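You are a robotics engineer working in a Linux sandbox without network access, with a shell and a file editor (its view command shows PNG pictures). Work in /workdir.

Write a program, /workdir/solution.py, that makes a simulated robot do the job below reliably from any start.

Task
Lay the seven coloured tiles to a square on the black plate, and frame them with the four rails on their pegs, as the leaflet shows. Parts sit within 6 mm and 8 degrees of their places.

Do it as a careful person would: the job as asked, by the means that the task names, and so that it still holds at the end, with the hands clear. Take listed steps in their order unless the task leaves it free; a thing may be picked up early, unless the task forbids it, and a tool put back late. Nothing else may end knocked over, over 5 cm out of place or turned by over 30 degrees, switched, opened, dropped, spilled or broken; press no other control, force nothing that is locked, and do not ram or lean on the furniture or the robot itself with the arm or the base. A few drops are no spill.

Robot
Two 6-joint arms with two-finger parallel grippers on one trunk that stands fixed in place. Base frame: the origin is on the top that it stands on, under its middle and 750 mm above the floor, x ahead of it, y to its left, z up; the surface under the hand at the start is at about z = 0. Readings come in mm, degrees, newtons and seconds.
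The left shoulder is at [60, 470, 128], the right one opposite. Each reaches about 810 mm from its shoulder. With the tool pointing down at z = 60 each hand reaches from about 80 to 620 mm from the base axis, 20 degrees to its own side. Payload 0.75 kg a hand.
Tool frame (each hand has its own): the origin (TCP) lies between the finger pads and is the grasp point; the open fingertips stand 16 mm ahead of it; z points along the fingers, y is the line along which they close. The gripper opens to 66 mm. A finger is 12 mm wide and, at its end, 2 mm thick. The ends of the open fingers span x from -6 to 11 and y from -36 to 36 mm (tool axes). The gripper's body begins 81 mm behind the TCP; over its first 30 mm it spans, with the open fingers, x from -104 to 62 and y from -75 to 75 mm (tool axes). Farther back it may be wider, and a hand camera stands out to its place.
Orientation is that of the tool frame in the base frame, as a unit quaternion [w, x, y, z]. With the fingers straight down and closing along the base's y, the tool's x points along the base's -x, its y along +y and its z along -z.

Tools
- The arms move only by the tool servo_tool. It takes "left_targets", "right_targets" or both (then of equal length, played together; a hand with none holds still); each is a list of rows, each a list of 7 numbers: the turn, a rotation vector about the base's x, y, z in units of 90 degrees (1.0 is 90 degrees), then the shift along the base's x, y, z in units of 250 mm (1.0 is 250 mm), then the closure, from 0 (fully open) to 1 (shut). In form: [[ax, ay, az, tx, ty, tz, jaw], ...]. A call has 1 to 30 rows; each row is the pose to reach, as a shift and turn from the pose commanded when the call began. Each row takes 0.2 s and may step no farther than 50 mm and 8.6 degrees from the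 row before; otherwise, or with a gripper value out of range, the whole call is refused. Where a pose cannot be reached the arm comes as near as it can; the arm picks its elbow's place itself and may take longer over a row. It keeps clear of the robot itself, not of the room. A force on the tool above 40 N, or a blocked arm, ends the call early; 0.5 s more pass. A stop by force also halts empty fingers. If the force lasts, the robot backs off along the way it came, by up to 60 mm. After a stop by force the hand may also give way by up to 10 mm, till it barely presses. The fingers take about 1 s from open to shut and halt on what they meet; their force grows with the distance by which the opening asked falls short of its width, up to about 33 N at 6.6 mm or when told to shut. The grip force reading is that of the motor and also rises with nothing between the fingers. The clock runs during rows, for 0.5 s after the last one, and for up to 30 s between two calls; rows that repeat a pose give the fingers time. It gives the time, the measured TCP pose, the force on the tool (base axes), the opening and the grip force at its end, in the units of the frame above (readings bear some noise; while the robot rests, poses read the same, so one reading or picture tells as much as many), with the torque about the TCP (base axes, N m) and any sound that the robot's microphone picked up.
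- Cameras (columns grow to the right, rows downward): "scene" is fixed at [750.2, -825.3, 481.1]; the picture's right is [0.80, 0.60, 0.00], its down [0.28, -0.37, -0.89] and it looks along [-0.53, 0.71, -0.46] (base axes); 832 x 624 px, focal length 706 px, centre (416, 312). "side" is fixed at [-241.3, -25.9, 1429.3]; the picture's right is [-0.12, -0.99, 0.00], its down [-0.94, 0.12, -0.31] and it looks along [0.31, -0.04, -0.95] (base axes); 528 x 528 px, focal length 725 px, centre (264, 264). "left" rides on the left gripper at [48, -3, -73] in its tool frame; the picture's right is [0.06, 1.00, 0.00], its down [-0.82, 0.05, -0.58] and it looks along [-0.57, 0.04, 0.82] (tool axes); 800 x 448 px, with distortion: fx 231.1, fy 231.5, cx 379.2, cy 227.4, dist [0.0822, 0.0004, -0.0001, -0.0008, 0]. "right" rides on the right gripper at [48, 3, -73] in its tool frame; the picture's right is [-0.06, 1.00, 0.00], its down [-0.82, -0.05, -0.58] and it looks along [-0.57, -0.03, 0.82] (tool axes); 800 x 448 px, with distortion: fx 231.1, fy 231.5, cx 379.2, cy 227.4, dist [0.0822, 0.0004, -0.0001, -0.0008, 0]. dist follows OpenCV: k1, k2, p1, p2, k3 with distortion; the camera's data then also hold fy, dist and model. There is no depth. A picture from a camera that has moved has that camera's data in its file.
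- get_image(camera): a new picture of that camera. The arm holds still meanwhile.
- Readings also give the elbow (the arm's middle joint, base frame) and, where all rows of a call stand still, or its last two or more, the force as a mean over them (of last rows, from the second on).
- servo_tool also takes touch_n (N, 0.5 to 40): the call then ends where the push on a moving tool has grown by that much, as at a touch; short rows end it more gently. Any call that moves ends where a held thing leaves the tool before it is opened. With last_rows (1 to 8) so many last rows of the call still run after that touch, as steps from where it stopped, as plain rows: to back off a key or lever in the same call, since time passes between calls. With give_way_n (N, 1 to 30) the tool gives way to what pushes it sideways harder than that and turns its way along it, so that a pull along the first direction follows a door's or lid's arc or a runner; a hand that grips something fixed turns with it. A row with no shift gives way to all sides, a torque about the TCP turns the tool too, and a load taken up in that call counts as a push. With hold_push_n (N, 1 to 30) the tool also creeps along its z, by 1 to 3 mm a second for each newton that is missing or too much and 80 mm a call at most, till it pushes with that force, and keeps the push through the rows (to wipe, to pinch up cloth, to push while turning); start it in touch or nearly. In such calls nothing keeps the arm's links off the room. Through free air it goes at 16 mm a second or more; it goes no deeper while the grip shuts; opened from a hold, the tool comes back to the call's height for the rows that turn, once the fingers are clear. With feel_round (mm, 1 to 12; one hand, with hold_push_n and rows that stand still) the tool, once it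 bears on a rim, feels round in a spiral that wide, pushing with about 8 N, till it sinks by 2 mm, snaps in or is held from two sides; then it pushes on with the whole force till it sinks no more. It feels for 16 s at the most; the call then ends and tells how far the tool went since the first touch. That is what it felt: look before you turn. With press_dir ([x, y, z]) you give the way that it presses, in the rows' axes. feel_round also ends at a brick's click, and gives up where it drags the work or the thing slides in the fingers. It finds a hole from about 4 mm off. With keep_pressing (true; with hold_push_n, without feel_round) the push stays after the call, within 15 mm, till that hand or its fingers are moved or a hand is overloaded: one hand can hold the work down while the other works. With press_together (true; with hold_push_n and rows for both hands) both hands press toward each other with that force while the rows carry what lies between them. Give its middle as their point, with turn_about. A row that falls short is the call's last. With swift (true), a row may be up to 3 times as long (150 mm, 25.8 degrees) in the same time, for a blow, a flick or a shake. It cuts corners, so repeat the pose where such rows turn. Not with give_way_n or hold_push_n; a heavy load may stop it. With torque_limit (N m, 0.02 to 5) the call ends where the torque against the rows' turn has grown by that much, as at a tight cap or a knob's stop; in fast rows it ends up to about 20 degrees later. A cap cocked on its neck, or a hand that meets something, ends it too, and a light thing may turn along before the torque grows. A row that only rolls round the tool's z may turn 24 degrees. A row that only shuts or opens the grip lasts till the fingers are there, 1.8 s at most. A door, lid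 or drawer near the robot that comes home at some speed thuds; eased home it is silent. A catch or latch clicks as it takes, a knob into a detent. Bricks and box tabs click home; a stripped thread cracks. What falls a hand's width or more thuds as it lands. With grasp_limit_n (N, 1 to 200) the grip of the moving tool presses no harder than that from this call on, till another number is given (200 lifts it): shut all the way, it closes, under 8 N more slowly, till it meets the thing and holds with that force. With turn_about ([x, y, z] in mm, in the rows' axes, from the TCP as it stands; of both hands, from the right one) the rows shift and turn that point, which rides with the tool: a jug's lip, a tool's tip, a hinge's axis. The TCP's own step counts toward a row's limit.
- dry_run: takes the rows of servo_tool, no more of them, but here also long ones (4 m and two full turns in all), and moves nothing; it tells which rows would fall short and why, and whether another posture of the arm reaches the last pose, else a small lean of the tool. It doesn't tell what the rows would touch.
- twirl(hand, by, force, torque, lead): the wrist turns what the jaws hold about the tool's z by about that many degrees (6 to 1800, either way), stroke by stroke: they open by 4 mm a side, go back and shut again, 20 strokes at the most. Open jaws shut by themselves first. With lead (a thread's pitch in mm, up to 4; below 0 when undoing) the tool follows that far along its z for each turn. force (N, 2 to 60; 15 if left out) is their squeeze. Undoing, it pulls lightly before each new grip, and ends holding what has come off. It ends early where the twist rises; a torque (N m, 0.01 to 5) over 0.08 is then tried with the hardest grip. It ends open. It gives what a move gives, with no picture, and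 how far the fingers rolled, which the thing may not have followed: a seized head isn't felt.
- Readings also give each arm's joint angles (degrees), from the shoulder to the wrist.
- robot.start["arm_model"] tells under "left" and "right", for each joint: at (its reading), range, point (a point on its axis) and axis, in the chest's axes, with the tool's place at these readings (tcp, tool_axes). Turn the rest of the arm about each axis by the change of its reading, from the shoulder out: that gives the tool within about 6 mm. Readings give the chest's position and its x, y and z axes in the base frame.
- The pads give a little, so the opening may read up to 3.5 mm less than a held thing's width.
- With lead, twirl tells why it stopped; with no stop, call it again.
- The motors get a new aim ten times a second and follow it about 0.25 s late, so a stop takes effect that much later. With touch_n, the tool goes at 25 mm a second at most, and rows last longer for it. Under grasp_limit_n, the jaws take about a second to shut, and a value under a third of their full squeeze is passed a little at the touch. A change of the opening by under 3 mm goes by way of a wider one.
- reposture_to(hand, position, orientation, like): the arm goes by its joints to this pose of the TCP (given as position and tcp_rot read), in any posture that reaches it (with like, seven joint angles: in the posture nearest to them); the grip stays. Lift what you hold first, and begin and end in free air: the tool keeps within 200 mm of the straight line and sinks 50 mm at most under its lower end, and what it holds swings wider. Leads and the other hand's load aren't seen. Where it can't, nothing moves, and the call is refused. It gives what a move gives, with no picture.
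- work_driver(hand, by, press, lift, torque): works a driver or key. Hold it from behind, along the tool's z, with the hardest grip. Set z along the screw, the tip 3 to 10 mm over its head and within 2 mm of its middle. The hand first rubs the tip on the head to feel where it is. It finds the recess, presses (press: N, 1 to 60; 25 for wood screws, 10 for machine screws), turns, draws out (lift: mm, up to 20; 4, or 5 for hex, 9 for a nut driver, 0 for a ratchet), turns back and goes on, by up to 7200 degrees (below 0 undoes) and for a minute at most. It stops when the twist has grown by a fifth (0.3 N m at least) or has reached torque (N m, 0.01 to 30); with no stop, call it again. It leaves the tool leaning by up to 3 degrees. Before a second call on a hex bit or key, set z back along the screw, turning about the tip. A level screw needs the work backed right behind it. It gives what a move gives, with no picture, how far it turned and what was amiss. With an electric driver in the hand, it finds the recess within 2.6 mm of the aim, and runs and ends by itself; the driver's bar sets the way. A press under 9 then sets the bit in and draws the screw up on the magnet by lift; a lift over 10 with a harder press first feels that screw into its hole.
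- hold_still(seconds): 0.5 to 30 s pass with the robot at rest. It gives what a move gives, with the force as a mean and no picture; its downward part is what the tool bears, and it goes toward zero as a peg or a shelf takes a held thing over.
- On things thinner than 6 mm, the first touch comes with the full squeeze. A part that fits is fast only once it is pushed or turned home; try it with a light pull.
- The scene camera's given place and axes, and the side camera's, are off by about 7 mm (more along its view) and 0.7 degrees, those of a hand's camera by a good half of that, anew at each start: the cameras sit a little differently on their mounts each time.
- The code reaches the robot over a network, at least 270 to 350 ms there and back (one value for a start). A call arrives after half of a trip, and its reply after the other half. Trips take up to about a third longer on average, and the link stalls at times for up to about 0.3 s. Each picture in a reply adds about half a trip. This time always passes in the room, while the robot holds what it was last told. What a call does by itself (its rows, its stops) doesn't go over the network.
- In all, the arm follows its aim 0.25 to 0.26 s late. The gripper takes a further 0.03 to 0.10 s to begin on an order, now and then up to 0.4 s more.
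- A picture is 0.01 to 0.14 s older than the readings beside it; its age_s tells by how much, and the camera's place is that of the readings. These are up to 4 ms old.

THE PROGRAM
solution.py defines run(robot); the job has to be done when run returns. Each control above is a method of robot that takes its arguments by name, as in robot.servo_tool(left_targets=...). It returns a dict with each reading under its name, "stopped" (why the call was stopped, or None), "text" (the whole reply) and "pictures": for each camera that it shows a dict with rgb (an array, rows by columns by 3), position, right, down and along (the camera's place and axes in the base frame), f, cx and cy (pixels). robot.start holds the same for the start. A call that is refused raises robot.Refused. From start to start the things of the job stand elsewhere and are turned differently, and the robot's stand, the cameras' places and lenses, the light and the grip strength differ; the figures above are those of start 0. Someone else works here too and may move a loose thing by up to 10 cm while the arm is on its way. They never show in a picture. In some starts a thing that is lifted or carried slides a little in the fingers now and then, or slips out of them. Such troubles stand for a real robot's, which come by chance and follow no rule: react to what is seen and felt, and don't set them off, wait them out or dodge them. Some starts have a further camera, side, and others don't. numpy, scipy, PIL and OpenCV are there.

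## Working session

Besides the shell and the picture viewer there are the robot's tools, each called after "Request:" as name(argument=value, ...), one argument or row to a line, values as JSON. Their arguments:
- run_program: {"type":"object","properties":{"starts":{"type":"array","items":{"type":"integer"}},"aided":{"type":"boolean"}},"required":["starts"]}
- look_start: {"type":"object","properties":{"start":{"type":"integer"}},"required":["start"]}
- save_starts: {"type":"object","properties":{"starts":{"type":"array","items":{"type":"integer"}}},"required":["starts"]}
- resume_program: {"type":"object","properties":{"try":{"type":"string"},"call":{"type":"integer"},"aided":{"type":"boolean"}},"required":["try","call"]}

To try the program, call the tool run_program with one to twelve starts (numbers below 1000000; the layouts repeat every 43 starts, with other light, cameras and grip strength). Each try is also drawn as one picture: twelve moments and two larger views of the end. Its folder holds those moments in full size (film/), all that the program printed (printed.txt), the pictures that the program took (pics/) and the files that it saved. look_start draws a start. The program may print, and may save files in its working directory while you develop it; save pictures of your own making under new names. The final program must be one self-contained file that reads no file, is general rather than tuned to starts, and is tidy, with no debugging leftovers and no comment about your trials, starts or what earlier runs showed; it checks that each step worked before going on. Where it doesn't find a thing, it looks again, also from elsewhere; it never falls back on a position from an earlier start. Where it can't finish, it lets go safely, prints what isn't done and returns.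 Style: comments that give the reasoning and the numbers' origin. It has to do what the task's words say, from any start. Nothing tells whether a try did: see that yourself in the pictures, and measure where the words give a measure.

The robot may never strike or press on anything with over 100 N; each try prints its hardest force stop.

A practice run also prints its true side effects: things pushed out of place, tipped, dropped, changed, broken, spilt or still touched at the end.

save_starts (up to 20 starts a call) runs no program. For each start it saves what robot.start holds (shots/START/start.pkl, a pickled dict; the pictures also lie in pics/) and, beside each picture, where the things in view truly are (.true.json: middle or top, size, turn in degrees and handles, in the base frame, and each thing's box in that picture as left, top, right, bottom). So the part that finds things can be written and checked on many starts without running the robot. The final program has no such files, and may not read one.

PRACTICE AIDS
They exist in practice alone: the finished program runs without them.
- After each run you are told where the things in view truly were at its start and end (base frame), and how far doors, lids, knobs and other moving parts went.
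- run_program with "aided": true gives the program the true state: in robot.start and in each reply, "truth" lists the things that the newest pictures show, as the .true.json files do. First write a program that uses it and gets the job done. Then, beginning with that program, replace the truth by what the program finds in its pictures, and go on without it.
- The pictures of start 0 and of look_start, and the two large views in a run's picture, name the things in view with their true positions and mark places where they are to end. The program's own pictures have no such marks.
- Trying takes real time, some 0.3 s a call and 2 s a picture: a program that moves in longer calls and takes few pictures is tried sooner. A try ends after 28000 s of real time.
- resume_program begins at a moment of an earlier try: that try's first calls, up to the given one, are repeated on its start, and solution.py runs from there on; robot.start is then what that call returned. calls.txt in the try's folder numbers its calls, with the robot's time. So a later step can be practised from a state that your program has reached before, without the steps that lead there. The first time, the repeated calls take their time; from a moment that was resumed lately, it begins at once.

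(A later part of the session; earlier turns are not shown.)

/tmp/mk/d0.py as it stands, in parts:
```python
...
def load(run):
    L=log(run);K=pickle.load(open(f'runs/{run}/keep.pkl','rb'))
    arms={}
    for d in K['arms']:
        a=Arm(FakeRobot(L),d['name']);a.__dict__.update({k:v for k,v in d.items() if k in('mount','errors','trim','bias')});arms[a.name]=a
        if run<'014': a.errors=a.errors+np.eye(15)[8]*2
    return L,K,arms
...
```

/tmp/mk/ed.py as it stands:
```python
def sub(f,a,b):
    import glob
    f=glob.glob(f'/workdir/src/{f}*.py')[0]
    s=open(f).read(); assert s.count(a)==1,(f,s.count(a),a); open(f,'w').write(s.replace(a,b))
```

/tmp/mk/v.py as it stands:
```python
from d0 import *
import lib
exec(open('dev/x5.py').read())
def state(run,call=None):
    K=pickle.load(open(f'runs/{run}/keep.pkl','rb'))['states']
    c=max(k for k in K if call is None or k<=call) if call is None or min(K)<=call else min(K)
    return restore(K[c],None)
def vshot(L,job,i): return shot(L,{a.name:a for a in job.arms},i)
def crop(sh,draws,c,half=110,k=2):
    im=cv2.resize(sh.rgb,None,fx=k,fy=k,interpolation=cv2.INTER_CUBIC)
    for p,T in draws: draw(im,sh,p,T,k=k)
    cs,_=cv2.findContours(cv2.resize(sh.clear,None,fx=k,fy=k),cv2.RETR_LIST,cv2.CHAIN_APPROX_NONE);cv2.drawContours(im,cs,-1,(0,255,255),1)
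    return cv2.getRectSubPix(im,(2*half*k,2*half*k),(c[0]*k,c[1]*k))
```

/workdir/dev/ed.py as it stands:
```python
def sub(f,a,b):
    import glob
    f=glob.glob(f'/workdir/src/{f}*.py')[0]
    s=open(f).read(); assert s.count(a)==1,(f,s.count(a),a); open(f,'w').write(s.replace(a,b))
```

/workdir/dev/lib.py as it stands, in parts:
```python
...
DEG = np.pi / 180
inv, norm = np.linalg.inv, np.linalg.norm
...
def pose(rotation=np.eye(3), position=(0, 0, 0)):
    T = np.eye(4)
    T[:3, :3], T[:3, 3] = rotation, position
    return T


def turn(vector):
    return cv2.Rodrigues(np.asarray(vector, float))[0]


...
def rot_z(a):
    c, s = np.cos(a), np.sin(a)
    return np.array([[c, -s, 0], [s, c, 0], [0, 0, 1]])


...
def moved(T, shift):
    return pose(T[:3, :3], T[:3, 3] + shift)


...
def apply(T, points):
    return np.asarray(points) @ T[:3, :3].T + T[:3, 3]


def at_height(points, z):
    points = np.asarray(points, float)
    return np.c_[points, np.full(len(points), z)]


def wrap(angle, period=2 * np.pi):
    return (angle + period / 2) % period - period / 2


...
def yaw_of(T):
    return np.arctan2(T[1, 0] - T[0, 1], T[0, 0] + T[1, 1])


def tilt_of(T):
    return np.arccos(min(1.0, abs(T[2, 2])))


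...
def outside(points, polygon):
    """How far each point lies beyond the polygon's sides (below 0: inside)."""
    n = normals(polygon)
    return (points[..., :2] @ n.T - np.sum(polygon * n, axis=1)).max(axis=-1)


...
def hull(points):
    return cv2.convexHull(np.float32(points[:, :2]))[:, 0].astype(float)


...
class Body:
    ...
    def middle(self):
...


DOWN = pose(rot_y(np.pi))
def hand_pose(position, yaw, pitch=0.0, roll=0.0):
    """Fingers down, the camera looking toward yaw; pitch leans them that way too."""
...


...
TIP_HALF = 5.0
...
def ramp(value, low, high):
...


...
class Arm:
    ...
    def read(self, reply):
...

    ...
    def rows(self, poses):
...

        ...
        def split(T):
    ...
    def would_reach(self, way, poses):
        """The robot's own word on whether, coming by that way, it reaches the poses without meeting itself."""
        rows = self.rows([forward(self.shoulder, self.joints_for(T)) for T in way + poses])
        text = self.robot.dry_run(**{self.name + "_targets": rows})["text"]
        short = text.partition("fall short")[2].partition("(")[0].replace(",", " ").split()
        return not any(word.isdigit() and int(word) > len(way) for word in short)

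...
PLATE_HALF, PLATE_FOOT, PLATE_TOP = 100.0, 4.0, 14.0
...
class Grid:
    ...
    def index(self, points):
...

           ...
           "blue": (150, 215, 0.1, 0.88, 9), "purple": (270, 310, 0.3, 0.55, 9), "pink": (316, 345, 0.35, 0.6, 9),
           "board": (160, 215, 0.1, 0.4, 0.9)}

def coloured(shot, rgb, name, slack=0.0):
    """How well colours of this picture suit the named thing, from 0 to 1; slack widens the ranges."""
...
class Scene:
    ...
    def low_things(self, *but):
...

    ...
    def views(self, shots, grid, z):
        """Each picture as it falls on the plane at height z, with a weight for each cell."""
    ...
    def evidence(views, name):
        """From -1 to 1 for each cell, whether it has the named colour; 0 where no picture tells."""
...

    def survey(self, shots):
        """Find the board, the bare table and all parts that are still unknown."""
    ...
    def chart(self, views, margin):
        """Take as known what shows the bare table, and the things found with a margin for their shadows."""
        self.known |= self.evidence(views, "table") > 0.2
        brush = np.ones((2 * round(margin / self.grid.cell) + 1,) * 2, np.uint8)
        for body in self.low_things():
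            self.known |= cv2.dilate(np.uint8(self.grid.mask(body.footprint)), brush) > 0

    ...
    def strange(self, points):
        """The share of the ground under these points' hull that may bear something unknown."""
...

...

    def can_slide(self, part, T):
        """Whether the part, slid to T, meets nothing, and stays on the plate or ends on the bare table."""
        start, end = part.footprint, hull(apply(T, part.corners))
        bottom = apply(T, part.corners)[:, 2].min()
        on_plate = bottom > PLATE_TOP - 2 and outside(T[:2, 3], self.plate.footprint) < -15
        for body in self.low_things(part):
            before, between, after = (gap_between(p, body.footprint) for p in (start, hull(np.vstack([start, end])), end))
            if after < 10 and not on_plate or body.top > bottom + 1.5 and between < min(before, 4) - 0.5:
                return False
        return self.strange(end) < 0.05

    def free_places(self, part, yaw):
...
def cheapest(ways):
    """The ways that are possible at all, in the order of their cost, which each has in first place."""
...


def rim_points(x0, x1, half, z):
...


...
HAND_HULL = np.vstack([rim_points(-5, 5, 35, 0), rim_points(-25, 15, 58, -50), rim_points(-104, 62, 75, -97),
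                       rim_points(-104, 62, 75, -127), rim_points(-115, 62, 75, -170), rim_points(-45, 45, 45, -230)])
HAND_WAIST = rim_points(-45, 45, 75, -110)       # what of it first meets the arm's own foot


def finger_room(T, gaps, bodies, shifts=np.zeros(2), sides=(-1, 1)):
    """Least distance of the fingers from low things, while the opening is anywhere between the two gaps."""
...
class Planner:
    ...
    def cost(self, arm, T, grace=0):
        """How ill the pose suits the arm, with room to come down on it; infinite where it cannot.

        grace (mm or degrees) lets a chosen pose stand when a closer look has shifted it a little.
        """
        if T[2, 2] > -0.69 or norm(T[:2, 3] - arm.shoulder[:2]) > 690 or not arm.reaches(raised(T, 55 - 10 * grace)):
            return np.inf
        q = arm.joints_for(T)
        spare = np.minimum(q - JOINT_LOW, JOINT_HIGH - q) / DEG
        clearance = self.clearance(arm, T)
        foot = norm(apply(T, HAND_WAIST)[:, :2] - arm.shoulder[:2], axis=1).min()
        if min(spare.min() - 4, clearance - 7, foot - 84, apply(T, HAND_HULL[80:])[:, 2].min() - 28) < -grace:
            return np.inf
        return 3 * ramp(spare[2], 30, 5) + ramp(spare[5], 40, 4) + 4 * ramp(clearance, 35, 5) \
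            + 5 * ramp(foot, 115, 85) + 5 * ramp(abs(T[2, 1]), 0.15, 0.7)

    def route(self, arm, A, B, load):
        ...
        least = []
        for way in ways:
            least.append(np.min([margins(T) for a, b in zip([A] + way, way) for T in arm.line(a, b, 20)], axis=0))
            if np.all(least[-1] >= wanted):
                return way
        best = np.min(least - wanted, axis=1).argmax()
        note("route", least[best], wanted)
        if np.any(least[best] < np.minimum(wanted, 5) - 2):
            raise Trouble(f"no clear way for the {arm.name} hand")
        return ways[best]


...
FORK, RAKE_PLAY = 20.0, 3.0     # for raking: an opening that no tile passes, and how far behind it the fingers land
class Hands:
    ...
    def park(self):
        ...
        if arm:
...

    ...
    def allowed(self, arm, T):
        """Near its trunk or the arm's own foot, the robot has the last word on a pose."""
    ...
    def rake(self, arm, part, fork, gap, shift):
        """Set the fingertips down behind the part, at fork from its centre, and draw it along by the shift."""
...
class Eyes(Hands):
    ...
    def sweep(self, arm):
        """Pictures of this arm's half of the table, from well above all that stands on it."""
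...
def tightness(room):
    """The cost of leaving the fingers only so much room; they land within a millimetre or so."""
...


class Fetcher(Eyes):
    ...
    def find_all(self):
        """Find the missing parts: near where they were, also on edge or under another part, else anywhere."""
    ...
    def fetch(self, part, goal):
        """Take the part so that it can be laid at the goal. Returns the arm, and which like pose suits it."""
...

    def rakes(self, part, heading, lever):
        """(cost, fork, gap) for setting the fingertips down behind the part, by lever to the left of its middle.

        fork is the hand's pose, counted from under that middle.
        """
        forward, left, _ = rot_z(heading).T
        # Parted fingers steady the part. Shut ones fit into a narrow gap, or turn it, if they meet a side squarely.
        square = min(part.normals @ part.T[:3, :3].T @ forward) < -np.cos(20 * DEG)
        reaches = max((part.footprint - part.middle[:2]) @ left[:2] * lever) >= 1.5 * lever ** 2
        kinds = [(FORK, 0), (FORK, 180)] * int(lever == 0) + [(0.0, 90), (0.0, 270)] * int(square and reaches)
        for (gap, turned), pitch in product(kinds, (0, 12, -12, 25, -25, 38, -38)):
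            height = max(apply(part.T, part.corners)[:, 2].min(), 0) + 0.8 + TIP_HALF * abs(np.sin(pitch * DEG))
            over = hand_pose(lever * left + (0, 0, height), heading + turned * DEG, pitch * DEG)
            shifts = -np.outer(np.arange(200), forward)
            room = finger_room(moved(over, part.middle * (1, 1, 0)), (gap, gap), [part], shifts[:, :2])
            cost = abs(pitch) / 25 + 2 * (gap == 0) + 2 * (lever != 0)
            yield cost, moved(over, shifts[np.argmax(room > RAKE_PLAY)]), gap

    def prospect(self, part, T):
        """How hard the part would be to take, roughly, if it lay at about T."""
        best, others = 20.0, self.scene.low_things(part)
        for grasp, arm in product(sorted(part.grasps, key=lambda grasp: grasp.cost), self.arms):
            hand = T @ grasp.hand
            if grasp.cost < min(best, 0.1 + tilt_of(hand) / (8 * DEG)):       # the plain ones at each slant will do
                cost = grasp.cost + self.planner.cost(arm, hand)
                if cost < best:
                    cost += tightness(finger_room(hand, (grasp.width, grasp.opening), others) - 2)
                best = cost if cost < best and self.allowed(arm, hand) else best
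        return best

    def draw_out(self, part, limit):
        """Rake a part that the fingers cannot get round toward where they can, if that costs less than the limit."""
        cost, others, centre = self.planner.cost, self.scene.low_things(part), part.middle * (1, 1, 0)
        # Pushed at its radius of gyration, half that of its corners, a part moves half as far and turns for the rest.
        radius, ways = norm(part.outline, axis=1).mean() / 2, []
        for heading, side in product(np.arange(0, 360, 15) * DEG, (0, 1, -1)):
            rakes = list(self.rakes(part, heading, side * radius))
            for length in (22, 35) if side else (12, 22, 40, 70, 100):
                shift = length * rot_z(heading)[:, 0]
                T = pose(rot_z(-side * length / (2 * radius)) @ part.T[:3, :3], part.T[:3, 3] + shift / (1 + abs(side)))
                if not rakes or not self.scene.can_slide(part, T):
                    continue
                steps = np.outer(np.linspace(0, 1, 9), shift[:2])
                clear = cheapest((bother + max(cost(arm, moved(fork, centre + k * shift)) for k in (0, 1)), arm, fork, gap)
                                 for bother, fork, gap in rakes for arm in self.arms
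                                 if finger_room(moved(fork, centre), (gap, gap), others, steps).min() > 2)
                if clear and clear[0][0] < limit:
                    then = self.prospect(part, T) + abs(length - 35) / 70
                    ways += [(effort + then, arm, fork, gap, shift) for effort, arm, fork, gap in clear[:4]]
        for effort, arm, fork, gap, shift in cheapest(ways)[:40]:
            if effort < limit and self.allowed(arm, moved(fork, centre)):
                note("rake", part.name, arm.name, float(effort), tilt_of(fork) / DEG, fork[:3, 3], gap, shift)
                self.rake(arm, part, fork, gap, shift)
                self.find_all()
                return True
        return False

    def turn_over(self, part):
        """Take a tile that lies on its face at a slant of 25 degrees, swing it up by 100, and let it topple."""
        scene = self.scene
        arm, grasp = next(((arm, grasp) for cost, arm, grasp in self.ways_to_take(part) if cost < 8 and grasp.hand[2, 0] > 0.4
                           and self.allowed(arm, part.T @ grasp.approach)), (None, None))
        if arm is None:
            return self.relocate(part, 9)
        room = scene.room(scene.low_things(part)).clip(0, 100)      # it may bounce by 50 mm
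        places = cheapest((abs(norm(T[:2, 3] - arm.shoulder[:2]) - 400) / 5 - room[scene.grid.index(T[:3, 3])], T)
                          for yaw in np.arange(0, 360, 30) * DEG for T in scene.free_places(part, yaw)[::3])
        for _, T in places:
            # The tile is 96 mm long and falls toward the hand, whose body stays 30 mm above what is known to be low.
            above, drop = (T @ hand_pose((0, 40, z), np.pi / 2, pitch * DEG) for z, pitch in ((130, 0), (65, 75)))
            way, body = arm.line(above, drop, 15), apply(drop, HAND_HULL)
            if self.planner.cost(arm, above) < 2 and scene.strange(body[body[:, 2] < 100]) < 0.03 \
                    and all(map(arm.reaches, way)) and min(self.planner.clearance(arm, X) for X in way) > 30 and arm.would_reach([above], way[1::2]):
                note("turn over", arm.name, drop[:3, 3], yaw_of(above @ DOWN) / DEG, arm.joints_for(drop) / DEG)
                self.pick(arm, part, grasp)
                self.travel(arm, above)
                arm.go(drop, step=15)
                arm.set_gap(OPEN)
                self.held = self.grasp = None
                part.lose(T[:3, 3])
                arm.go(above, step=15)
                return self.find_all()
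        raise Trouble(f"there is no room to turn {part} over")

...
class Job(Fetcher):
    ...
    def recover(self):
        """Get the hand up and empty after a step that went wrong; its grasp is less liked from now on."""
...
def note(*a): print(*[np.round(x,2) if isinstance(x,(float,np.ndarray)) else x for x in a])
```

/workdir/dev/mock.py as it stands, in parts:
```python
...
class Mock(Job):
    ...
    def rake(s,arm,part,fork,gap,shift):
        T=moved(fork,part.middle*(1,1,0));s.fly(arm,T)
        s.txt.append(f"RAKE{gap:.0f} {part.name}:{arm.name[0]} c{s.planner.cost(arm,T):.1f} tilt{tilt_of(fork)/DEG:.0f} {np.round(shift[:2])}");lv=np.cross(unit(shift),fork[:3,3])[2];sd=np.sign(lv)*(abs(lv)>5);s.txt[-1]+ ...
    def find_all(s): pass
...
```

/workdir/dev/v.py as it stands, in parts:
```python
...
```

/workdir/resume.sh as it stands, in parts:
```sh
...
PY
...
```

View /workdir/v/a.png

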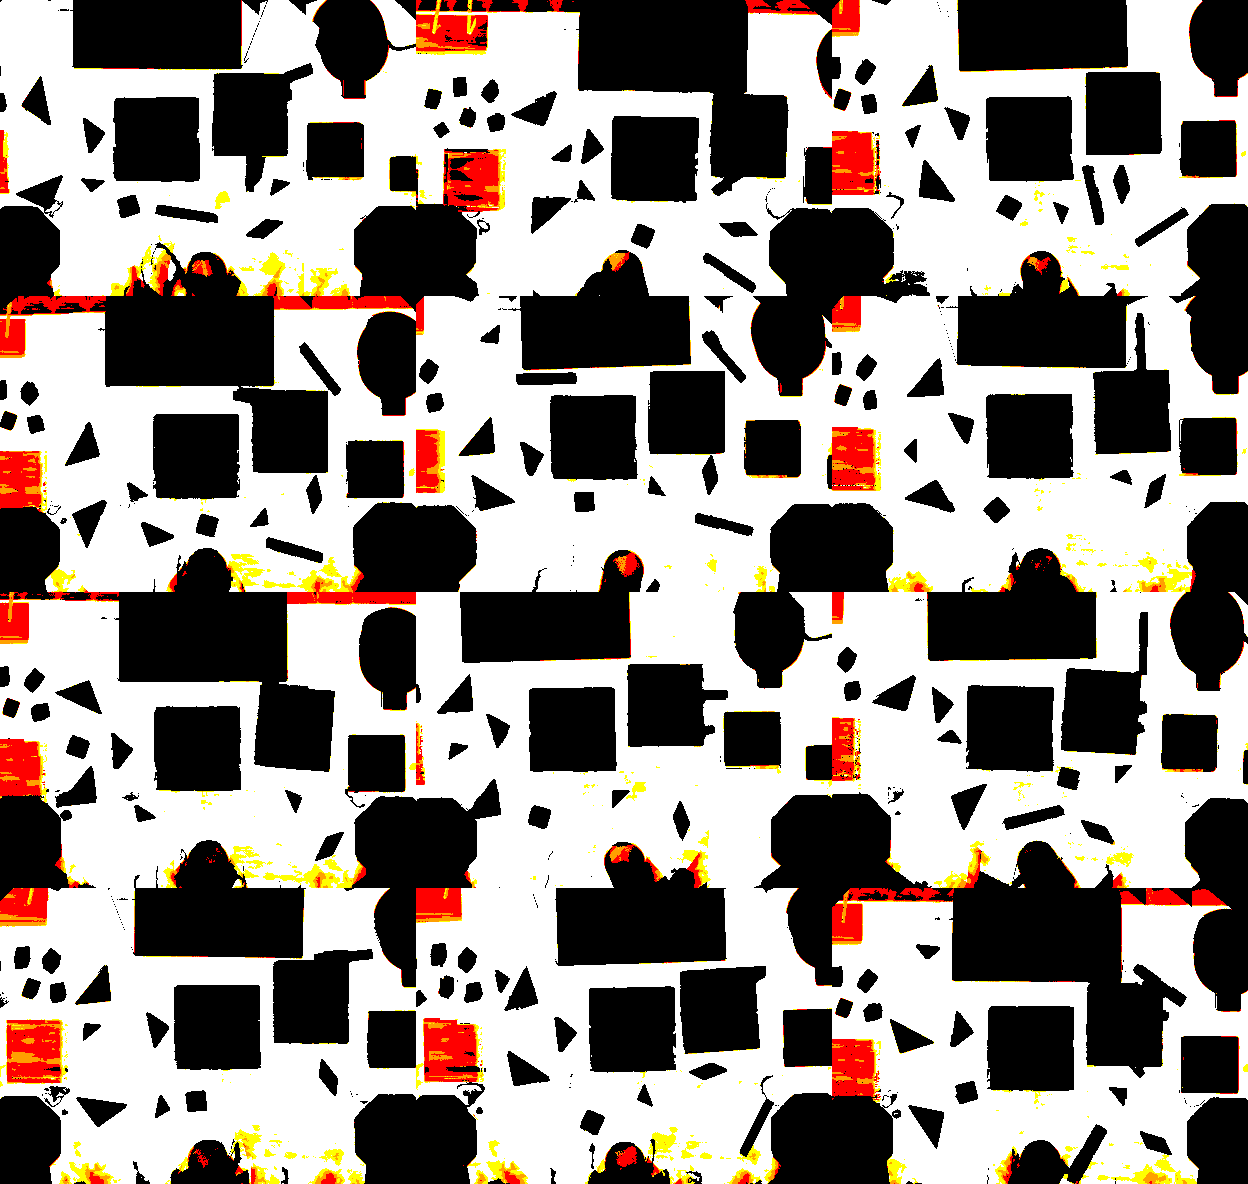

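```bash
cd /workdir && python3 - <<'E'
import sys; sys.path.insert(0,'dev')
from ed import sub
sub('p5','''           "board": (160, 215, 0.1, 0.4, 0.9)}''','''           "board": (160, 215, 0.1, 0.4, 0.9), "matt table": (36, 50, 0.47, 0.45, 9)}''')
sub('p6','''        self.known |= self.evidence(views, "table") > 0.2
''','''        # The wooden toys are as pale as the table in a lamp's glare, but they are so from every side.
        matt = np.max([coloured(shot, rgb, "matt table") * (weight > 0) for shot, rgb, weight in views], axis=0)
        self.known |= (matt > 0.5) & (self.evidence(views, "table") > 0.2)
''')
sub('p6','''        return self.strange(end) < 0.05
''','''        return self.strange(np.vstack([start, end])) < 0.02 and abs(T[1, 3]) < 470      # between the arms' feet
''')
sub('pa','''        # Pushed at its radius of gyration, half that of its corners, a part moves half as far and turns for the rest.
        radius, ways = norm(part.outline, axis=1).mean() / 2, []
''','''        # A finger that pushes at its radius of gyration, half that of its corners, turns a part by about
        # a radian on three such radii; the middle then lags behind by a quarter.
        radius, ways = norm(part.outline, axis=1).mean() / 2, []
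''')
sub('pa','''            for length in (22, 35) if side else (12, 22, 40, 70, 100):''','''            for length in (30, 50) if side else (12, 22, 40, 70, 100):''')
sub('pa','''                T = pose(rot_z(-side * length / (2 * radius)) @ part.T[:3, :3], part.T[:3, 3] + shift / (1 + abs(side)))
''','''                T = pose(rot_z(-side * length / (3 * radius)) @ part.T[:3, :3],
                         part.T[:3, 3] + shift * (1 - abs(side) / 4))
''')
s=open('dev/mock.py').read()
s=s.replace("(2*abs(lv)+1e-9)","(3*abs(lv)+1e-9)").replace("shift/(1+abs(sd))","shift*(1-abs(sd)/4)");open('dev/mock.py','w').write(s)
E
cat > dev/_t.py <<'E'
def trial(job):
    sc=job.scene;sc.known[:]=False
    sc.survey([shot for arm in job.arms[:1] for shot in job.sweep(arm)])
    part=sc.tiles['pink']
    try:
        arm,end=job.fetch(part,part.home)
        note('FETCHED')
    except Trouble as e: note('TROUBLE',e); job.recover()
    job.park()
E
./resume.sh 030_start150 68 dev/_t.py
```

```text
kept at [68, 113, 163, 205, 252, 312, 373, 511, 535, 559, 583, 607]
```

Request:
resume_program(
  try="030_start150",
  call=68,
)

```text
start 150: the program ran to its end; ended at 558 s after 522 calls; force stops 0; side effects: none; picture: runs/038_start150/film.png
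truly, at the start (base frame, mm): frame rail middle [275.0, -113.0, 14.0], turned -3.0 degrees; frame rail middle [149.0, 52.0, 6.0], turned -99.0 degrees; frame rail middle [395.0, -98.0, 16.0], turned -79.0 degrees; frame rail middle [473.0, -197.0, 16.0], turned -70.0 degrees; large triangle tile middle [215.0, 417.0, 3.0], turned -119.0 degrees; large triangle tile middle [425.0, 407.0, 3.0], turned 140.0 degrees; small triangle tile middle [207.0, -183.0, 3.0], turned -19.0 degrees; small triangle tile middle [230.0, 284.0, 3.0], turned 33.0 degrees; parallelogram tile middle [109.0, -145.0, 3.0], turned 32.0 degrees; medium triangle tile middle [343.0, 281.0, 3.0], turned -87.0 degrees; square tile middle [166.0, 196.0, 3.0], turned -73.0 degrees; rail board middle [390.0, -110.0, 5.0], turned -90.0 degrees; frame plate middle [330.0, 125.0, 11.0], turned -90.0 degrees; colour reader middle [300.0, -325.0, 14.0], turned -90.0 degrees; colour reader switch middle [335.0, -367.0, 33.0], turned to -12.0 degrees (shut -12.0, open 12.0); read button middle [266.0, -367.0, 34.0], slid to -0.0 (shut 0.0, open 3.0)
truly, at the end (base frame, mm): frame rail middle [275.0, -113.0, 14.0], turned -3.0 degrees; frame rail middle [149.0, 52.0, 6.0], turned -99.0 degrees; frame rail middle [395.0, -98.0, 16.0], turned -79.0 degrees; frame rail middle [473.0, -197.0, 16.0], turned -70.0 degrees; large triangle tile middle [192.0, 479.0, 3.0], turned -86.0 degrees; large triangle tile middle [425.0, 407.0, 3.0], turned 140.0 degrees; small triangle tile middle [207.0, -183.0, 3.0], turned -19.0 degrees; small triangle tile middle [230.0, 284.0, 3.0], turned 33.0 degrees; parallelogram tile middle [109.0, -145.0, 3.0], turned 32.0 degrees; medium triangle tile middle [343.0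, 281.0, 3.0], turned -87.0 degrees; square tile middle [166.0, 196.0, 3.0], turned -73.0 degrees; read button middle [266.0, -367.0, 34.0], slid to -0.0 (shut 0.0, open 3.0); timer start button middle [230.0, -489.0, 28.0], slid to -0.0 (shut 0.0, open 3.0); colour reader switch middle [335.0, -367.0, 33.0], turned to -12.0 degrees (shut -12.0, open 12.0); puzzle timer middle [245.0, -510.0, 11.0], turned -90.0 degrees; colour reader middle [300.0, -325.0, 14.0], turned -90.0 degrees
truly, parts that move: colour reader switch turns from -12 (shut) to 12 (open) degrees: -12 at the start, -12 to -12 on the way, -12 at the end; read button slides from 0 (shut) to 3 (open) mm: -0 at the start, -0 to -0 on the way, -0 at the end; timer start button slides from 0 (shut) to 3 (open) mm: -0 at the start, -0 to -0 on the way, -0 at the end; timer reset button slides from 0 (shut) to 3 (open) mm: -0 at the start, -0 to -0 on the way, -0 at the end
```

```bash
cd /workdir && cat runs/038_start150/notes.txt | grep -v "orange\|rehearse" | cut -c1-200
```

```text
[1] move left [290. 480. 205.] -90.0 1 miss [-1.3   2.04  2.35] None
[3] move left [290. 360. 205.] -90.0 1 miss [ 2.53 -3.   -0.08] None
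[5] move left [290. 240. 205.] -90.0 1 miss [-1.61  0.75 -4.32] None
[7] move left [290. 120. 205.] -90.0 1 miss [-0.14 -0.58  0.26] None
[9] move left [290.  100.  176.2] -90.0 1 miss [1.8  2.14 1.45] None
[12] move left [271.32 282.74  85.  ] 120.0 1 miss [-2.37 -2.82  1.06] None
[15] move left [326.23 487.64  85.  ] -150.0 1 miss [ 2.72 -0.39  0.45] None
[16]   measure pink [194.2  415.14   0.19] 22.45 tilt 0.05 0.97 0.72 [0.97]
[16]   measure pink [195.62 411.33   0.41] 22.09 tilt 0.05 0.93 0.86 [0.93]
[162] rake pink left 7.45 12.0 [  8.44 -44.13   2.21] 0.0 [25.  43.3  0. ]
[163] move left [204.06 367.19  57.21] -30.0 1 miss [-1.55  0.97  0.86] None
[164]   measure pink [196.14 414.33   0.04] 22.57 tilt 0.03 1.0 0.18 [1.]
[167]   land [ 0.08  1.33 -0.39] force [-1.9  1.3  3.5]
[168]   raked [24.95 38.08 -0.19] [25.  43.3  0. ] [-9.2 -7.  11.2] None
[170] move left [351.04 532.63 130.  ] -150.0 1 miss [ 0.77  1.64 -1.82] None
[173] move left [296.14 327.73 130.  ] 120.0 1 miss [ 0.31 -1.42  0.98] None
[174]   measure pink [202.31 446.31   0.72] 39.96 tilt 0.09 0.88 0.4 [0.88 0.68 0.88]
[174] spot pink 0.96 5 False 0.83 [202.31 446.31   3.22] 0.09
[263] rake pink left 8.38 12.0 [ 19.84 -39.48   2.47] 0.0 [ 7.76 28.98  0.  ]
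[264] move left [222.15 406.83  57.47] -15.0 1 miss [-0.46  0.52 -0.21] None
[265]   measure pink [202.73 448.44  -0.03] 40.55 tilt 0.06 1.0 0.18 [1.]
[268]   land [ 0.16  0.46 -0.16] force [-2.1  0.7 -0.3]
[269]   raked [ 9.1  29.04 -0.61] [ 7.76 28.98  0.  ] [-4.2 -3.7  4.6] None
[271] move left [285.49 607.32 130.  ] -120.0 1 miss [-0.87 -3.12 -0.03] None
[274] move left [301.42 424.92 130.  ] 150.0 1 miss [ 2.03  1.19 -0.51] None
[275]   measure pink [197.99 468.37   0.92] 52.84 tilt 0.1 0.58 0.45 [0.58 0.51 0.58]
[275] spot pink 0.89 5 False 0.81 [197.99 468.37   3.42] 0.1
[307] rake pink left 23.62 25.0 [14.5  25.11  3.72] 0.0 [ -6.   -10.39   0.  ]
[309] move left [212.49 493.48  58.72] -30.0 1 miss [-0.92  1.07 -0.11] None
[310]   measure pink [199.38 468.95   0.18] 53.04 tilt 0.02 1.0 0.23 [1.]
[312]   land [-0.48 -0.39  0.14] force [-2.1  0.2 -0.8]
[313]   raked [ -6.15 -10.45  -0.44] [ -6.   -10.39   0.  ] [5.5 2.6 5.6] None
[315] move left [323.28 533.56 130.  ] -150.0 1 miss [-1.01 -0.36  0.21] None
[318] move left [268.38 328.65 130.  ] 120.0 1 miss [ 2.47  0.31 -0.18] None
[319]   measure pink [194.11 460.62   1.38] 52.99 tilt 0.19 0.79 0.39 [0.77 0.65 0.79]
[319] spot pink 0.9 5 False 0.82 [194.11 460.63   3.88] 0.19
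[366] rake pink left 23.67 25.0 [14.5  25.11  4.08] 0.0 [ -6.   -10.39   0.  ]
[368] move left [208.61 485.75  59.08] -30.0 1 miss [-1.83  0.15 -0.59] None
[369]   measure pink [194.57 461.98   0.22] 53.43 tilt 0.01 0.84 0.24 [0.84 0.58 0.84]
[372]   land [-0.73  0.07  0.56] force [-0.9 -0.4  0.4]
[373]   raked [ -7.23 -11.11  -0.81] [ -6.   -10.39   0.  ] [5.8 2.5 4.2] None
[375] move left [318.47 526.59 130.  ] -150.0 1 miss [ 0.38 -0.18  0.01] None
[378] move left [263.57 321.69 130.  ] 120.0 1 miss [-0.23 -2.28  0.86] None
[379]   measure pink [190.4  450.78   0.86] 53.13 tilt 0.0 0.64 0.4 [0.61 0.48 0.64]
[379] spot pink 0.86 5 False 0.74 [190.4  450.78   3.36] 0.0
[434] rake pink left 21.33 25.0 [ 38.89 -38.89   3.78] 20.0 [-8.49  8.49  0.  ]
[436] move left [229.29 411.89  58.78] -45.0 1 miss [-1.26  2.04 -2.6 ] None
[437]   measure pink [189.01 453.49   0.22] 53.58 tilt 0.0 0.84 0.24 [0.84 0.58 0.84]
[440]   land [-1.14  0.21 -0.16] force [-2.4  1.4 -1.6]
[441]   raked [-8.52  8.83 -0.35] [-8.49  8.49  0.  ] [ 5.8 -4.   2.5] None
[443] move left [232.48 491.98 130.  ] -150.0 1 miss [ 0.23 -0.19 -0.48] None
[446] move left [233.02 371.04 130.  ] 120.0 1 miss [0.12 0.03 0.86] None
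[447]   measure pink [185.44 456.01   0.54] 54.16 tilt 0.04 0.62 0.33 [0.62 0.36 0.62]
[447] spot pink 0.81 5 False 0.6 [185.44 456.01   3.04] 0.04
[468] rake pink left 21.72 25.0 [ 22.5  -38.97   3.42] 20.0 [-6.   10.39  0.  ]
[470] move left [207.94 417.04  58.42] -60.0 1 miss [ 0.07  0.73 -1.03] None
[471]   measure pink [184.56 458.68  -0.1 ] 54.22 tilt 0.0 0.69 0.3 [0.69 0.47 0.69]
[474]   land [-0.32 -0.34 -0.35] force [-4.6  2.5  4.9]
[475]   raked [-2.3   5.64 -0.32] [-6.   10.39  0.  ] [ 6.4 -7.5  3.9] None
[477] move left [230.53 499.07 130.  ] -150.0 1 miss [-0.65  1.69 -0.21] None
[481] move left [231.06 378.14 130.  ] 120.0 2 miss [-0.87  2.55  0.92] None
[482]   measure pink [184.23 458.9    0.65] 54.2 tilt 0.03 0.57 0.35 [0.57 0.31 0.57]
[482] spot pink 0.8 5 False 0.58 [184.23 458.9    3.15] 0.03
[503] rake pink left 21.33 25.0 [ 38.18 -38.18   3.54] 20.0 [-8.49  8.49  0.  ]
[505] move left [222.41 420.71  58.54] -45.0 1 miss [ 0.99 -2.64 -1.56] None
[506]   measure pink [182.89 461.48   0.  ] 54.29 tilt 0.01 0.73 0.33 [0.73 0.47 0.73]
[510]   land [-0.42  1.19  1.26] force [-1.7  0.7 -1.1]
[511]   raked [-7.92  9.51  0.27] [-8.49  8.49  0.  ] [ 5.3 -4.6  5.2] None
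[513] move left [226.37 499.97 130.  ] -150.0 1 miss [-1.66 -0.21  2.04] None
[517] move left [226.9  379.03 130.  ] 120.0 2 miss [ 1.58 -2.64  2.15] None
[518]   measure pink [178.32 464.3    0.59] 54.74 tilt 0.03 0.52 0.39 [0.52 0.26 0.52]
[518] spot pink 0.68 5 False 0.36 [178.32 464.3    3.09] 0.03
[518] TROUBLE no hand can bring the pink tile to its place
[522] move left [270. 440. 210.] -45.0 1 miss [-0.37  4.03 -2.48] None
[522] real 654.36 cpu 31.32
```

```bash
cd /workdir && cat > dev/dry.py <<'E'
from v import *
import glob
D=[]
for f in sorted(glob.glob('runs/03[4-8]_*/log.pkl')+glob.glob('runs/030_*/log.pkl')):
    L=pickle.load(open(f,'rb'))
    for e in L:
        if e[0]!='dry_run': continue
        (k,rows),=e[1].items();side=1 if k.startswith('left') else -1;rows=np.array(rows);t=e[2]['text']
        sh=np.array([60,470.*side,128])
        S=hand_pose(sh*(1,1,0)+(250,-200*side,90),-40*DEG*side)
        R=turn(rows[-1,:3]*90*DEG)@turn(rows[0,:3]*90*DEG).T@S[:3,:3]
        if len(rows)<10: continue
        tcp0=S[:3,3]-16*S[:3,2]
        p=tcp0+(rows[-1,3:6]-rows[0,3:6])*250+16*R[:,2]
        T=pose(R,p)
        short=[int(w) for w in t.partition('fall short')[2].partition('(')[0].replace(',',' ').split() if w.isdigit()]
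        if norm(p[:2]-sh[:2])<240 and ('body' in t or not short): D.append((T,sh,not short,'no clear' in t,rows[-1,6],f[5:8],len(rows) in short))
pickle.dump(D,open('/tmp/dry.pkl','wb'))
print(len(D))
out=[]
for T,sh,ok,nc,jaw,run,last in D:
    d=T[:2,3]-sh[:2];r=norm(d);b=np.arctan2(d[1],d[0]);yaw=yaw_of(T@DOWN)
    lean=-T[:2,2]@d/r;pitch=np.arcsin(T[:2,2]@rot_z(yaw)[:2,0])/DEG
    out.append((round(r/4)*4,round(wrap(yaw-b)/DEG/5)*5,round(pitch/6.25)*6,'OK' if ok else 'NC' if nc else 'lag',run))
import collections
C=collections.Counter(o[:4] for o in out)
for p in (-36,-24,-12,0,12,24,36):
    print('pitch',p)
    for k in ('OK','lag','NC'):
        print('  ',k,' '.join(f"{r}/{a}" for r,a,q,s in sorted(C) if q==p and s==k and r<185)[:900])
E
python3 dev/dry.py
```

```text
889
pitch -36
   OK 148/15
   lag 104/0 136/-40
   NC 100/-30 104/35 120/60 136/85 136/135 140/-75 152/105
pitch -24
   OK 124/-25 124/-20 128/-15 132/-30 132/-25 136/-35 136/-30 136/-25 136/0 140/-40 140/-35 140/-30 140/-25 144/-45 144/-40 144/-35 144/-30 148/-35 152/-45 152/-40 152/-35 152/15 156/-45 156/-40 156/55 164/-65 164/35 164/55 168/-30 172/-75 176/-25
   lag 120/-20 124/-30 128/-35 128/-30 128/-25 132/-35 132/-30
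   NC 80/-10 80/5 84/-20 84/10 84/15 88/-10 88/10 88/15 88/20 92/-35 92/-30 92/-25 92/-10 92/-5 92/5 92/30 96/-35 96/-30 96/-25 96/-10 96/-5 96/10 96/25 96/35 100/-30 100/-10 100/-5 100/10 100/15 100/20 100/35 104/-30 104/-10 104/0 104/10 104/35 108/-30 112/-30 112/-20 116/-50 116/-45 116/-40 116/-35 116/-30 116/-25 116/-20 120/-50 120/-45 120/-40 120/-35 120/-30 120/-25 120/-20 120/60 124/-50 124/-45 124/-40 124/-35 124/-30 124/-25 128/-50 128/-45 128/-40 128/-35 132/-60 132/-50 132/-45 132/-40 136/-55 136/-50 136/-45 136/-40 136/135 140/-65 140/-60 140/-45 144/-75 144/-55 148/-80 148/-70 148/105 152/-80 152/-60 156/-70 164/-80 168/-75 172/100
pitch -12
   OK 128/-25 132/-20 132/-15 136/-20 136/-15 140/-30 140/-25 140/-20 140/-15 140/-10 144/-30 144/-25 144/-15 144/-10 148/-35 148/-30 148/-25 148/15 152/-40 152/65 156/-45 156/-40 156/-35 156/-30 160/-30 160/60 164/-65 164/-30 164/-25 172/-45 172/-40 172/-35 172/5 176/-75 176/-45 176/-40 176/-35 176/5
   lag 
   NC 104/0 116/-25 116/-20 120/-25 120/-20 124/-35 124/-30 124/-25 124/-20 128/-35 128/-30 128/-20 132/-40 132/-35 132/-30 132/-25 136/-40 136/-35 136/-30 136/-25 136/135 140/-45 140/-35 144/-165 144/-75 144/-40 144/-35 148/-45 148/-40 148/105 156/-70 156/-60 156/-45 168/-75 168/100
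pitch 0
   OK 140/-10 148/-15 148/-10 148/15 152/-20 156/20 160/-30 164/-30 164/-25 168/-30 168/-15 172/-45 172/-35 176/-45 176/-40 176/-35 180/-90 180/-40 180/-25 184/-115 184/10
   lag 
   NC 132/-15 132/135 132/155 136/-15 136/155 140/-40 140/-25 140/-20 140/-15 140/150 144/-165 144/-25 144/70 144/150 144/155 148/-75 148/-30 148/-25 148/105 152/-30 152/140 152/145 156/-35 160/-40 160/-35 160/105 164/-90 168/-75 168/100 172/-75 176/-75
pitch 12
   OK 
   lag 
   NC 116/150 120/145 120/150 124/145 124/150 128/140 128/145 128/150 128/155 132/140 132/145 132/150 136/135 140/-40 140/140 140/145 144/105 148/15 152/-75 164/100 172/-75 180/-75
pitch 24
   OK 
   lag 
   NC 100/-145 112/130 112/135 116/-120 116/130 116/135 120/130 120/135 124/130 124/135 124/140 128/130 128/135 132/120 132/130 132/140 136/135 140/-40 140/105 140/125 144/110 152/-75 164/100 172/-75 176/-75
pitch 36
   OK 144/120 156/-115 156/130 164/-125
   lag 
   NC 116/-120 136/-90 140/-45 140/105 152/-75 156/-120
```

```bash
cd /workdir && cat > dev/dry2.py <<'E'
from v import *
from scipy.optimize import minimize
D=[d for d in pickle.load(open('/tmp/dry.pkl','rb')) if d[2] or d[3]]
Ts=np.array([d[0] for d in D]);sh=np.array([d[1] for d in D]);ok=np.array([d[2] for d in D])
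def foot(p):
    x0,x1,y,h,dx=p
    P=rim_points(x0,x1,y,-h)
    W=np.einsum('nij,kj->nki',Ts[:,:2,:3],P)+Ts[:,None,:2,3]
    return norm(W-(sh[:,None,:2]+(dx,0)),axis=2).min(1)
def loss(p): 
    f=(foot(p[:5])-p[5])/2.5
    return np.logaddexp(0,-f*np.where(ok,1,-1)).sum()
print('now',[(t,int(((foot((-45,45,75,110,0))>t)!=ok).sum())) for t in (84,90,96,102,108)],len(ok),ok.sum())
for p0 in ([-20,16,68,70,0,108],[-45,45,75,110,0,90]):
    r=minimize(loss,p0,method='Nelder-Mead',options=dict(maxiter=3000));p=r.x;print(p.round(1),r.fun,((foot(p[:5])>p[5])!=ok).sum())
    r=minimize(lambda q:loss(np.r_[q[:4],0,q[4]]),np.delete(p0,4),method='Nelder-Mead',options=dict(maxiter=3000));p=np.r_[r.x[:4],0,r.x[4]];print(p.round(1),r.fun,((foot(p[:5])>p[5])!=ok).sum())
f=foot(p[:5]);print('ok min',np.sort(f[ok])[:12].round(0),'nc max',np.sort(f[~ok])[-12:].round(0))
print(set(round(d[4],1) for d in D))
E
python3 dev/dry2.py
```

```text
now [(84, 502), (90, 347), (96, 234), (102, 184), (108, 98)] 869 222
[ -9.4   9.   46.8  55.1  10.2 119.7] 61.046379638804154 17
[ -7.6   6.7  45.8  58.    0.  130.4] 66.21770358603027 16
[ -7.6   6.7  45.8  57.9   0.  130.4] 66.20653122325677 16
[ -7.6   6.7  45.8  58.    0.  130.4] 66.21770358640137 16
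ok min [120. 121. 123. 123. 127. 128. 128. 128. 129. 129. 130. 131.] nc max [129. 129. 129. 129. 129. 130. 130. 131. 131. 132. 132. 133.]
{np.float64(0.0)}
```

```bash
cd /workdir && python3 - <<'E'
import sys; sys.path.insert(0,'dev')
from ed import sub
sub('p7','''HAND_WAIST = rim_points(-45, 45, 75, -110)       # what of it first meets the arm's own foot
''','''# What of it comes nearest to the arm's own foot, and how far from the shoulder's axis dry_run wants that kept.
NEAR_FOOT = ((rim_points(-45, 45, 75, -110), 84), (rim_points(-7, 7, 46, -58), 131))
''')
sub('p7','''        foot = norm(apply(T, HAND_WAIST)[:, :2] - arm.shoulder[:2], axis=1).min()
        if min(spare.min() - 4, clearance - 7, foot - 84, apply(T, HAND_HULL[80:])[:, 2].min() - 28) < -grace:''','''        foot = min(norm(apply(T, points)[:, :2] - arm.shoulder[:2], axis=1).min() - least for points, least in NEAR_FOOT)
        if min(spare.min() - 4, clearance - 7, foot, apply(T, HAND_HULL[80:])[:, 2].min() - 28) < -grace:''')
sub('p7','5 * ramp(foot, 115, 85)','5 * ramp(foot, 28, 0)')
s=open('src/pa_fetch.py').read()
a=s.index('    def rakes(self'); b=s.index('    def turn_over(')
s=s[:a]+'''    def rakes(self, part, heading, lever):
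        """(cost, fork, gap) for setting the fingertips down behind the part, by lever to the left of its middle.

        fork is the hand's pose, counted from under that middle.
        """
        forward, left, _ = rot_z(heading).T
        along, across = np.array([forward, left]) @ (apply(part.T, at_height(part.outline, 0)) - part.middle).T
        # Parted fingers steady the part. Shut ones fit into a narrow gap, or turn the part,
        # but they have to meet a side squarely or a corner head-on.
        square = min(part.normals @ part.T[:3, :3].T @ forward) < -np.cos(20 * DEG) and max(across * lever) >= 1.5 * lever ** 2
        head_on = abs(across[along.argmin()]) < 1 and not lever
        kinds = [(FORK, 0), (FORK, 180)] * int(not lever) + [(0.0, 90), (0.0, 270)] * int(square or head_on)
        for (gap, turned), pitch in product(kinds, (0, 12, -12, 25, -25, 38, -38)):
            height = max(apply(part.T, part.corners)[:, 2].min(), 0) + 0.8 + TIP_HALF * abs(np.sin(pitch * DEG))
            over = hand_pose(lever * left + (0, 0, height), heading + turned * DEG, pitch * DEG)
            shifts = -np.outer(np.arange(200), forward)
            room = finger_room(moved(over, part.middle * (1, 1, 0)), (gap, gap), [part], shifts[:, :2])
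            cost = abs(pitch) / 25 + 2 * (gap == 0) + 2 * (lever != 0)
            yield cost, moved(over, shifts[np.argmax(room > RAKE_PLAY)]), gap

    def prospect(self, part, T):
        """How hard the part would be to take if it lay within some 5 mm of T; failing all, how near a foot it is."""
        best = 20 + 10 * ramp(min(norm(T[:2, 3] - arm.shoulder[:2]) for arm in self.arms), 200, 120)
        others = self.scene.low_things(part)
        for grasp, arm in product(sorted(part.grasps, key=lambda grasp: grasp.cost), self.arms):
            hand = T @ grasp.hand
            if grasp.cost < min(best, 0.1 + tilt_of(hand) / (8 * DEG)):       # the plain ones at each slant will do
                cost = grasp.cost + self.planner.cost(arm, hand, -5)
                if cost < best:
                    cost += tightness(finger_room(hand, (grasp.width, grasp.opening), others) - 2)
                best = cost if cost < best and self.allowed(arm, hand) else best
        return best

    def draw_out(self, part, limit):
        """Rake a part that the fingers cannot get round toward where they can, if that costs less than the limit."""
        cost, others, centre = self.planner.cost, self.scene.low_things(part), part.middle * (1, 1, 0)
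        inward = part.middle - apply(part.T, at_height(part.outline, 0))
        headings = np.r_[np.arange(0, 360, 15) * DEG, np.arctan2(inward[:, 1], inward[:, 0])]
        # A finger that pushes at the radius of gyration, half that of the corners, turns a part by about
        # a radian on three such radii; the middle then lags behind by a quarter.
        radius, ways = norm(part.outline, axis=1).mean() / 2, []
        for heading, side in product(headings, (0, 1, -1)):
            rakes = list(self.rakes(part, heading, side * radius))
            for length in (30, 50) if side else (12, 22, 40, 70, 100):
                shift = length * rot_z(heading)[:, 0]
                T = pose(rot_z(-side * length / (3 * radius)) @ part.T[:3, :3],
                         part.T[:3, 3] + shift * (1 - abs(side) / 4))
                if not rakes or not self.scene.can_slide(part, T):
                    continue
                steps = np.outer(np.linspace(0, 1, 9), shift[:2])
                clear = cheapest((bother + max(cost(arm, moved(fork, centre + k * shift)) for k in (0, 1)), arm, fork, gap)
                                 for (bother, fork, gap), arm in product(rakes, self.arms) if (gap or length <= 50)
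                                 and finger_room(moved(fork, centre), (gap, gap), others, steps).min() > 2)
                if clear and clear[0][0] < limit:
                    then = self.prospect(part, T) + abs(length - 35) / 70
                    ways += [(effort + then, arm, fork, gap, shift) for effort, arm, fork, gap in clear[:4]]
        for effort, arm, fork, gap, shift in cheapest(ways)[:40]:
            if effort < limit and self.allowed(arm, moved(fork, centre)):
                note("rake", part.name, arm.name, float(effort), tilt_of(fork) / DEG, fork[:3, 3], gap, shift)
                self.rake(arm, part, fork, gap, shift)
                self.find_all()
                return True
        return False

'''+s[b:]
open('src/pa_fetch.py','w').write(s)
E
./build.sh dev/x5.py; cat > dev/_o.py <<'E'
from v import *
import lib,time
job=state('030_start150',68);sc=job.scene
L=pickle.load(open('runs/030_start150/log.pkl','rb'))
shots=[vshot(L,job,i) for i,e in enumerate(L) if e[0]=='get_image' and i<58]
sc.known[:]=False;sc.chart(sc.views(shots,sc.grid,4),12)
type(job).allowed=lambda s,a,T:True
type(job).rake=lambda *a:None
p=sc.tiles['pink'];print(p.middle,job.effort(p))
import builtins
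old=lib.cheapest
def ch(w):
    r=old(w)
    if len(r)>12 and len(r[0])==5:
        for e,a,f,g,s in r[:25]: print(round(e,1),a.name,f[:3,3].round(),round(yaw_of(f@DOWN)/DEG),round(tilt_of(f)/DEG),g,s.round())
    return r
type(job).draw_out.__globals__['cheapest']=ch
t=time.time();job.draw_out(p,99);print(time.time()-t)
E
python3 dev/_o.py
```

```text
[196.32 412.64   3.77] inf
8.6 left [  8. -44.   3.] -30 12 0.0 [25. 43.  0.]
8.8 left [  8. -44.   4.] -30 25 0.0 [25. 43.  0.]
9.1 left [  8. -44.   2.] -30 0 0.0 [25. 43.  0.]
10.6 left [ 18. -48.   3.] -15 12 0.0 [13. 48.  0.]
10.6 left [-5. 73.  4.] 4 25 0.0 [  1. -22.   0.]
10.8 left [ 18. -48.   4.] -15 25 0.0 [13. 48.  0.]
10.9 left [  8. -44.   3.] -30 12 0.0 [15. 26.  0.]
11.0 left [  8. -44.   3.] -30 12 0.0 [25. 43.  0.]
11.1 left [ 18. -48.   2.] -15 0 0.0 [13. 48.  0.]
11.1 left [  8. -44.   4.] -30 25 0.0 [15. 26.  0.]
11.3 left [  8. -44.   2.] -30 0 0.0 [15. 26.  0.]
12.0 left [ 18. -48.   3.] -15 12 0.0 [ 8. 29.  0.]
12.2 left [ 18. -48.   4.] -15 25 0.0 [ 8. 29.  0.]
12.4 left [-5. 73.  4.] 4 25 0.0 [  1. -12.   0.]
12.4 left [ 18. -48.   2.] -15 0 0.0 [ 8. 29.  0.]
13.0 left [ 18. -48.   3.] -15 12 0.0 [13. 48.  0.]
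13.3 left [  8. -44.   3.] -30 12 0.0 [15. 26.  0.]
13.4 left [-5. 73.  3.] 4 12 0.0 [  1. -22.   0.]
14.4 left [ 18. -48.   3.] -15 12 0.0 [ 8. 29.  0.]
15.1 left [-5. 73.  3.] 4 12 0.0 [  1. -12.   0.]
28.3 left [-19. -33.   4.] -30 25 0.0 [20. 35.  0.]
28.5 left [ 36. -63.   3.] -60 12 20.0 [-6. 10.  0.]
28.7 left [ 38. -45.   3.] -49 12 20.0 [-8.  9.  0.]
28.7 left [ 48. -48.   3.] -45 12 20.0 [-8.  8.  0.]
28.7 left [ 15. -56.   3.] -75 12 20.0 [-3. 12.  0.]
rake pink left 8.6 12.0 [  8.44 -44.13   3.05] 0.0 [25.  43.3  0. ]
4.993140459060669
```

```bash
cd /workdir && python3 - <<'E'
import sys; sys.path.insert(0,'dev')
from ed import sub
sub('p6','''    def can_slide(self, part, T):
        """Whether the part, slid to T, meets nothing, and stays on the plate or ends on the bare table."""
        start, end = part.footprint, hull(apply(T, part.corners))
        bottom = apply(T, part.corners)[:, 2].min()
        on_plate = bottom > PLATE_TOP - 2 and outside(T[:2, 3], self.plate.footprint) < -15
''','''    def can_slide(self, part, shift):
        """Whether the part, slid by the shift, meets nothing, and stays on the plate or ends on the bare table."""
        start, end, middle = part.footprint, part.footprint + shift[:2], part.middle + shift
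        bottom = apply(part.T, part.corners)[:, 2].min()
        on_plate = bottom > PLATE_TOP - 2 and outside(middle, self.plate.footprint) < -15
''')
sub('p6','abs(T[1, 3]) < 470 ','abs(middle[1]) < 470 ')
s=open('src/pa_fetch.py').read()
a=s.index('    def rakes(self'); b=s.index('    def prospect(')
s=s[:a]+'''    def rakes(self, part, heading):
        """(cost, fork, gap) for setting the fingertips down behind the part; fork counts from under its middle."""
        forward, left, _ = rot_z(heading).T
        last = min(apply(part.T, at_height(part.outline, 0)) - part.middle, key=forward.dot)
        # Parted fingers steady the part. Shut ones fit into a narrow gap, but have to meet a side or a corner squarely.
        square = min(part.normals @ part.T[:3, :3].T @ forward) < -np.cos(20 * DEG) or abs(last @ left) < 1
        kinds = [(FORK, 0), (FORK, 180)] + [(0.0, 90), (0.0, 270)] * int(square)
        for (gap, turned), pitch in product(kinds, (0, 12, -12, 25, -25, 38, -38)):
            height = max(apply(part.T, part.corners)[:, 2].min(), 0) + 0.8 + TIP_HALF * abs(np.sin(pitch * DEG))
            over = hand_pose((0, 0, height), heading + turned * DEG, pitch * DEG)
            shifts = -np.outer(np.arange(200), forward)
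            room = finger_room(moved(over, part.middle * (1, 1, 0)), (gap, gap), [part], shifts[:, :2])
            yield abs(pitch) / 25 + 2 * (gap == 0), moved(over, shifts[np.argmax(room > RAKE_PLAY)]), gap

'''+s[b:]
a=s.index('        inward = part.middle'); b=s.index('        for effort, arm, fork, gap, shift in cheapest(ways)[:40]')
s=s[:a]+'''        inward, ways = part.middle - apply(part.T, at_height(part.outline, 0)), []
        for heading in np.r_[np.arange(0, 360, 15) * DEG, np.arctan2(inward[:, 1], inward[:, 0])]:
            rakes = list(self.rakes(part, heading))
            for length in (12, 22, 32, 45, 70, 100):
                shift = length * rot_z(heading)[:, 0]
                if not self.scene.can_slide(part, shift):
                    continue
                steps = np.outer(np.linspace(0, 1, 9), shift[:2])
                # Before shut fingers a part soon swings aside, so those strokes are short.
                clear = cheapest((bother + max(cost(arm, moved(fork, centre + k * shift)) for k in (0, 1)), arm, fork, gap)
                                 for (bother, fork, gap), arm in product(rakes, self.arms) if (gap or length < 50)
                                 and finger_room(moved(fork, centre), (gap, gap), others, steps).min() > 2)
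                if clear and clear[0][0] < limit:
                    then = self.prospect(part, moved(part.T, shift)) + abs(length - 35) / 70
                    ways += [(effort + then, arm, fork, gap, shift) for effort, arm, fork, gap in clear[:4]]
'''+s[b:]
open('src/pa_fetch.py','w').write(s)
E
./build.sh dev/x5.py; python3 dev/_o.py | head -14; ./resume.sh 030_start150 68 dev/_t.py
```

```text
[196.32 412.64   3.77] inf
8.8 left [-5. 73.  4.] 4 25 0.0 [  2. -32.   0.]
10.6 left [-5. 73.  4.] 4 25 0.0 [  1. -22.   0.]
11.5 left [-5. 73.  3.] 4 12 0.0 [  2. -32.   0.]
12.4 left [-5. 73.  4.] 4 25 0.0 [  1. -12.   0.]
13.4 left [-5. 73.  3.] 4 12 0.0 [  1. -22.   0.]
15.1 left [-5. 73.  3.] 4 12 0.0 [  1. -12.   0.]
28.5 left [ 36. -63.   3.] -60 12 20.0 [-6. 10.  0.]
28.7 left [ 38. -45.   3.] -49 12 20.0 [-8.  9.  0.]
28.7 left [-19. -33.   4.] -30 25 0.0 [16. 28.  0.]
28.7 left [ 48. -48.   3.] -45 12 20.0 [-8.  8.  0.]
28.7 left [ 15. -56.   3.] -75 12 20.0 [-3. 12.  0.]
28.7 left [ 14. -54.   4.] -75 25 20.0 [-3. 12.  0.]
28.8 left [ 37. -64.   2.] -60 0 20.0 [-6. 10.  0.]
kept at [68, 113, 163, 205, 252, 312, 373, 511, 535, 559, 583, 607]
```

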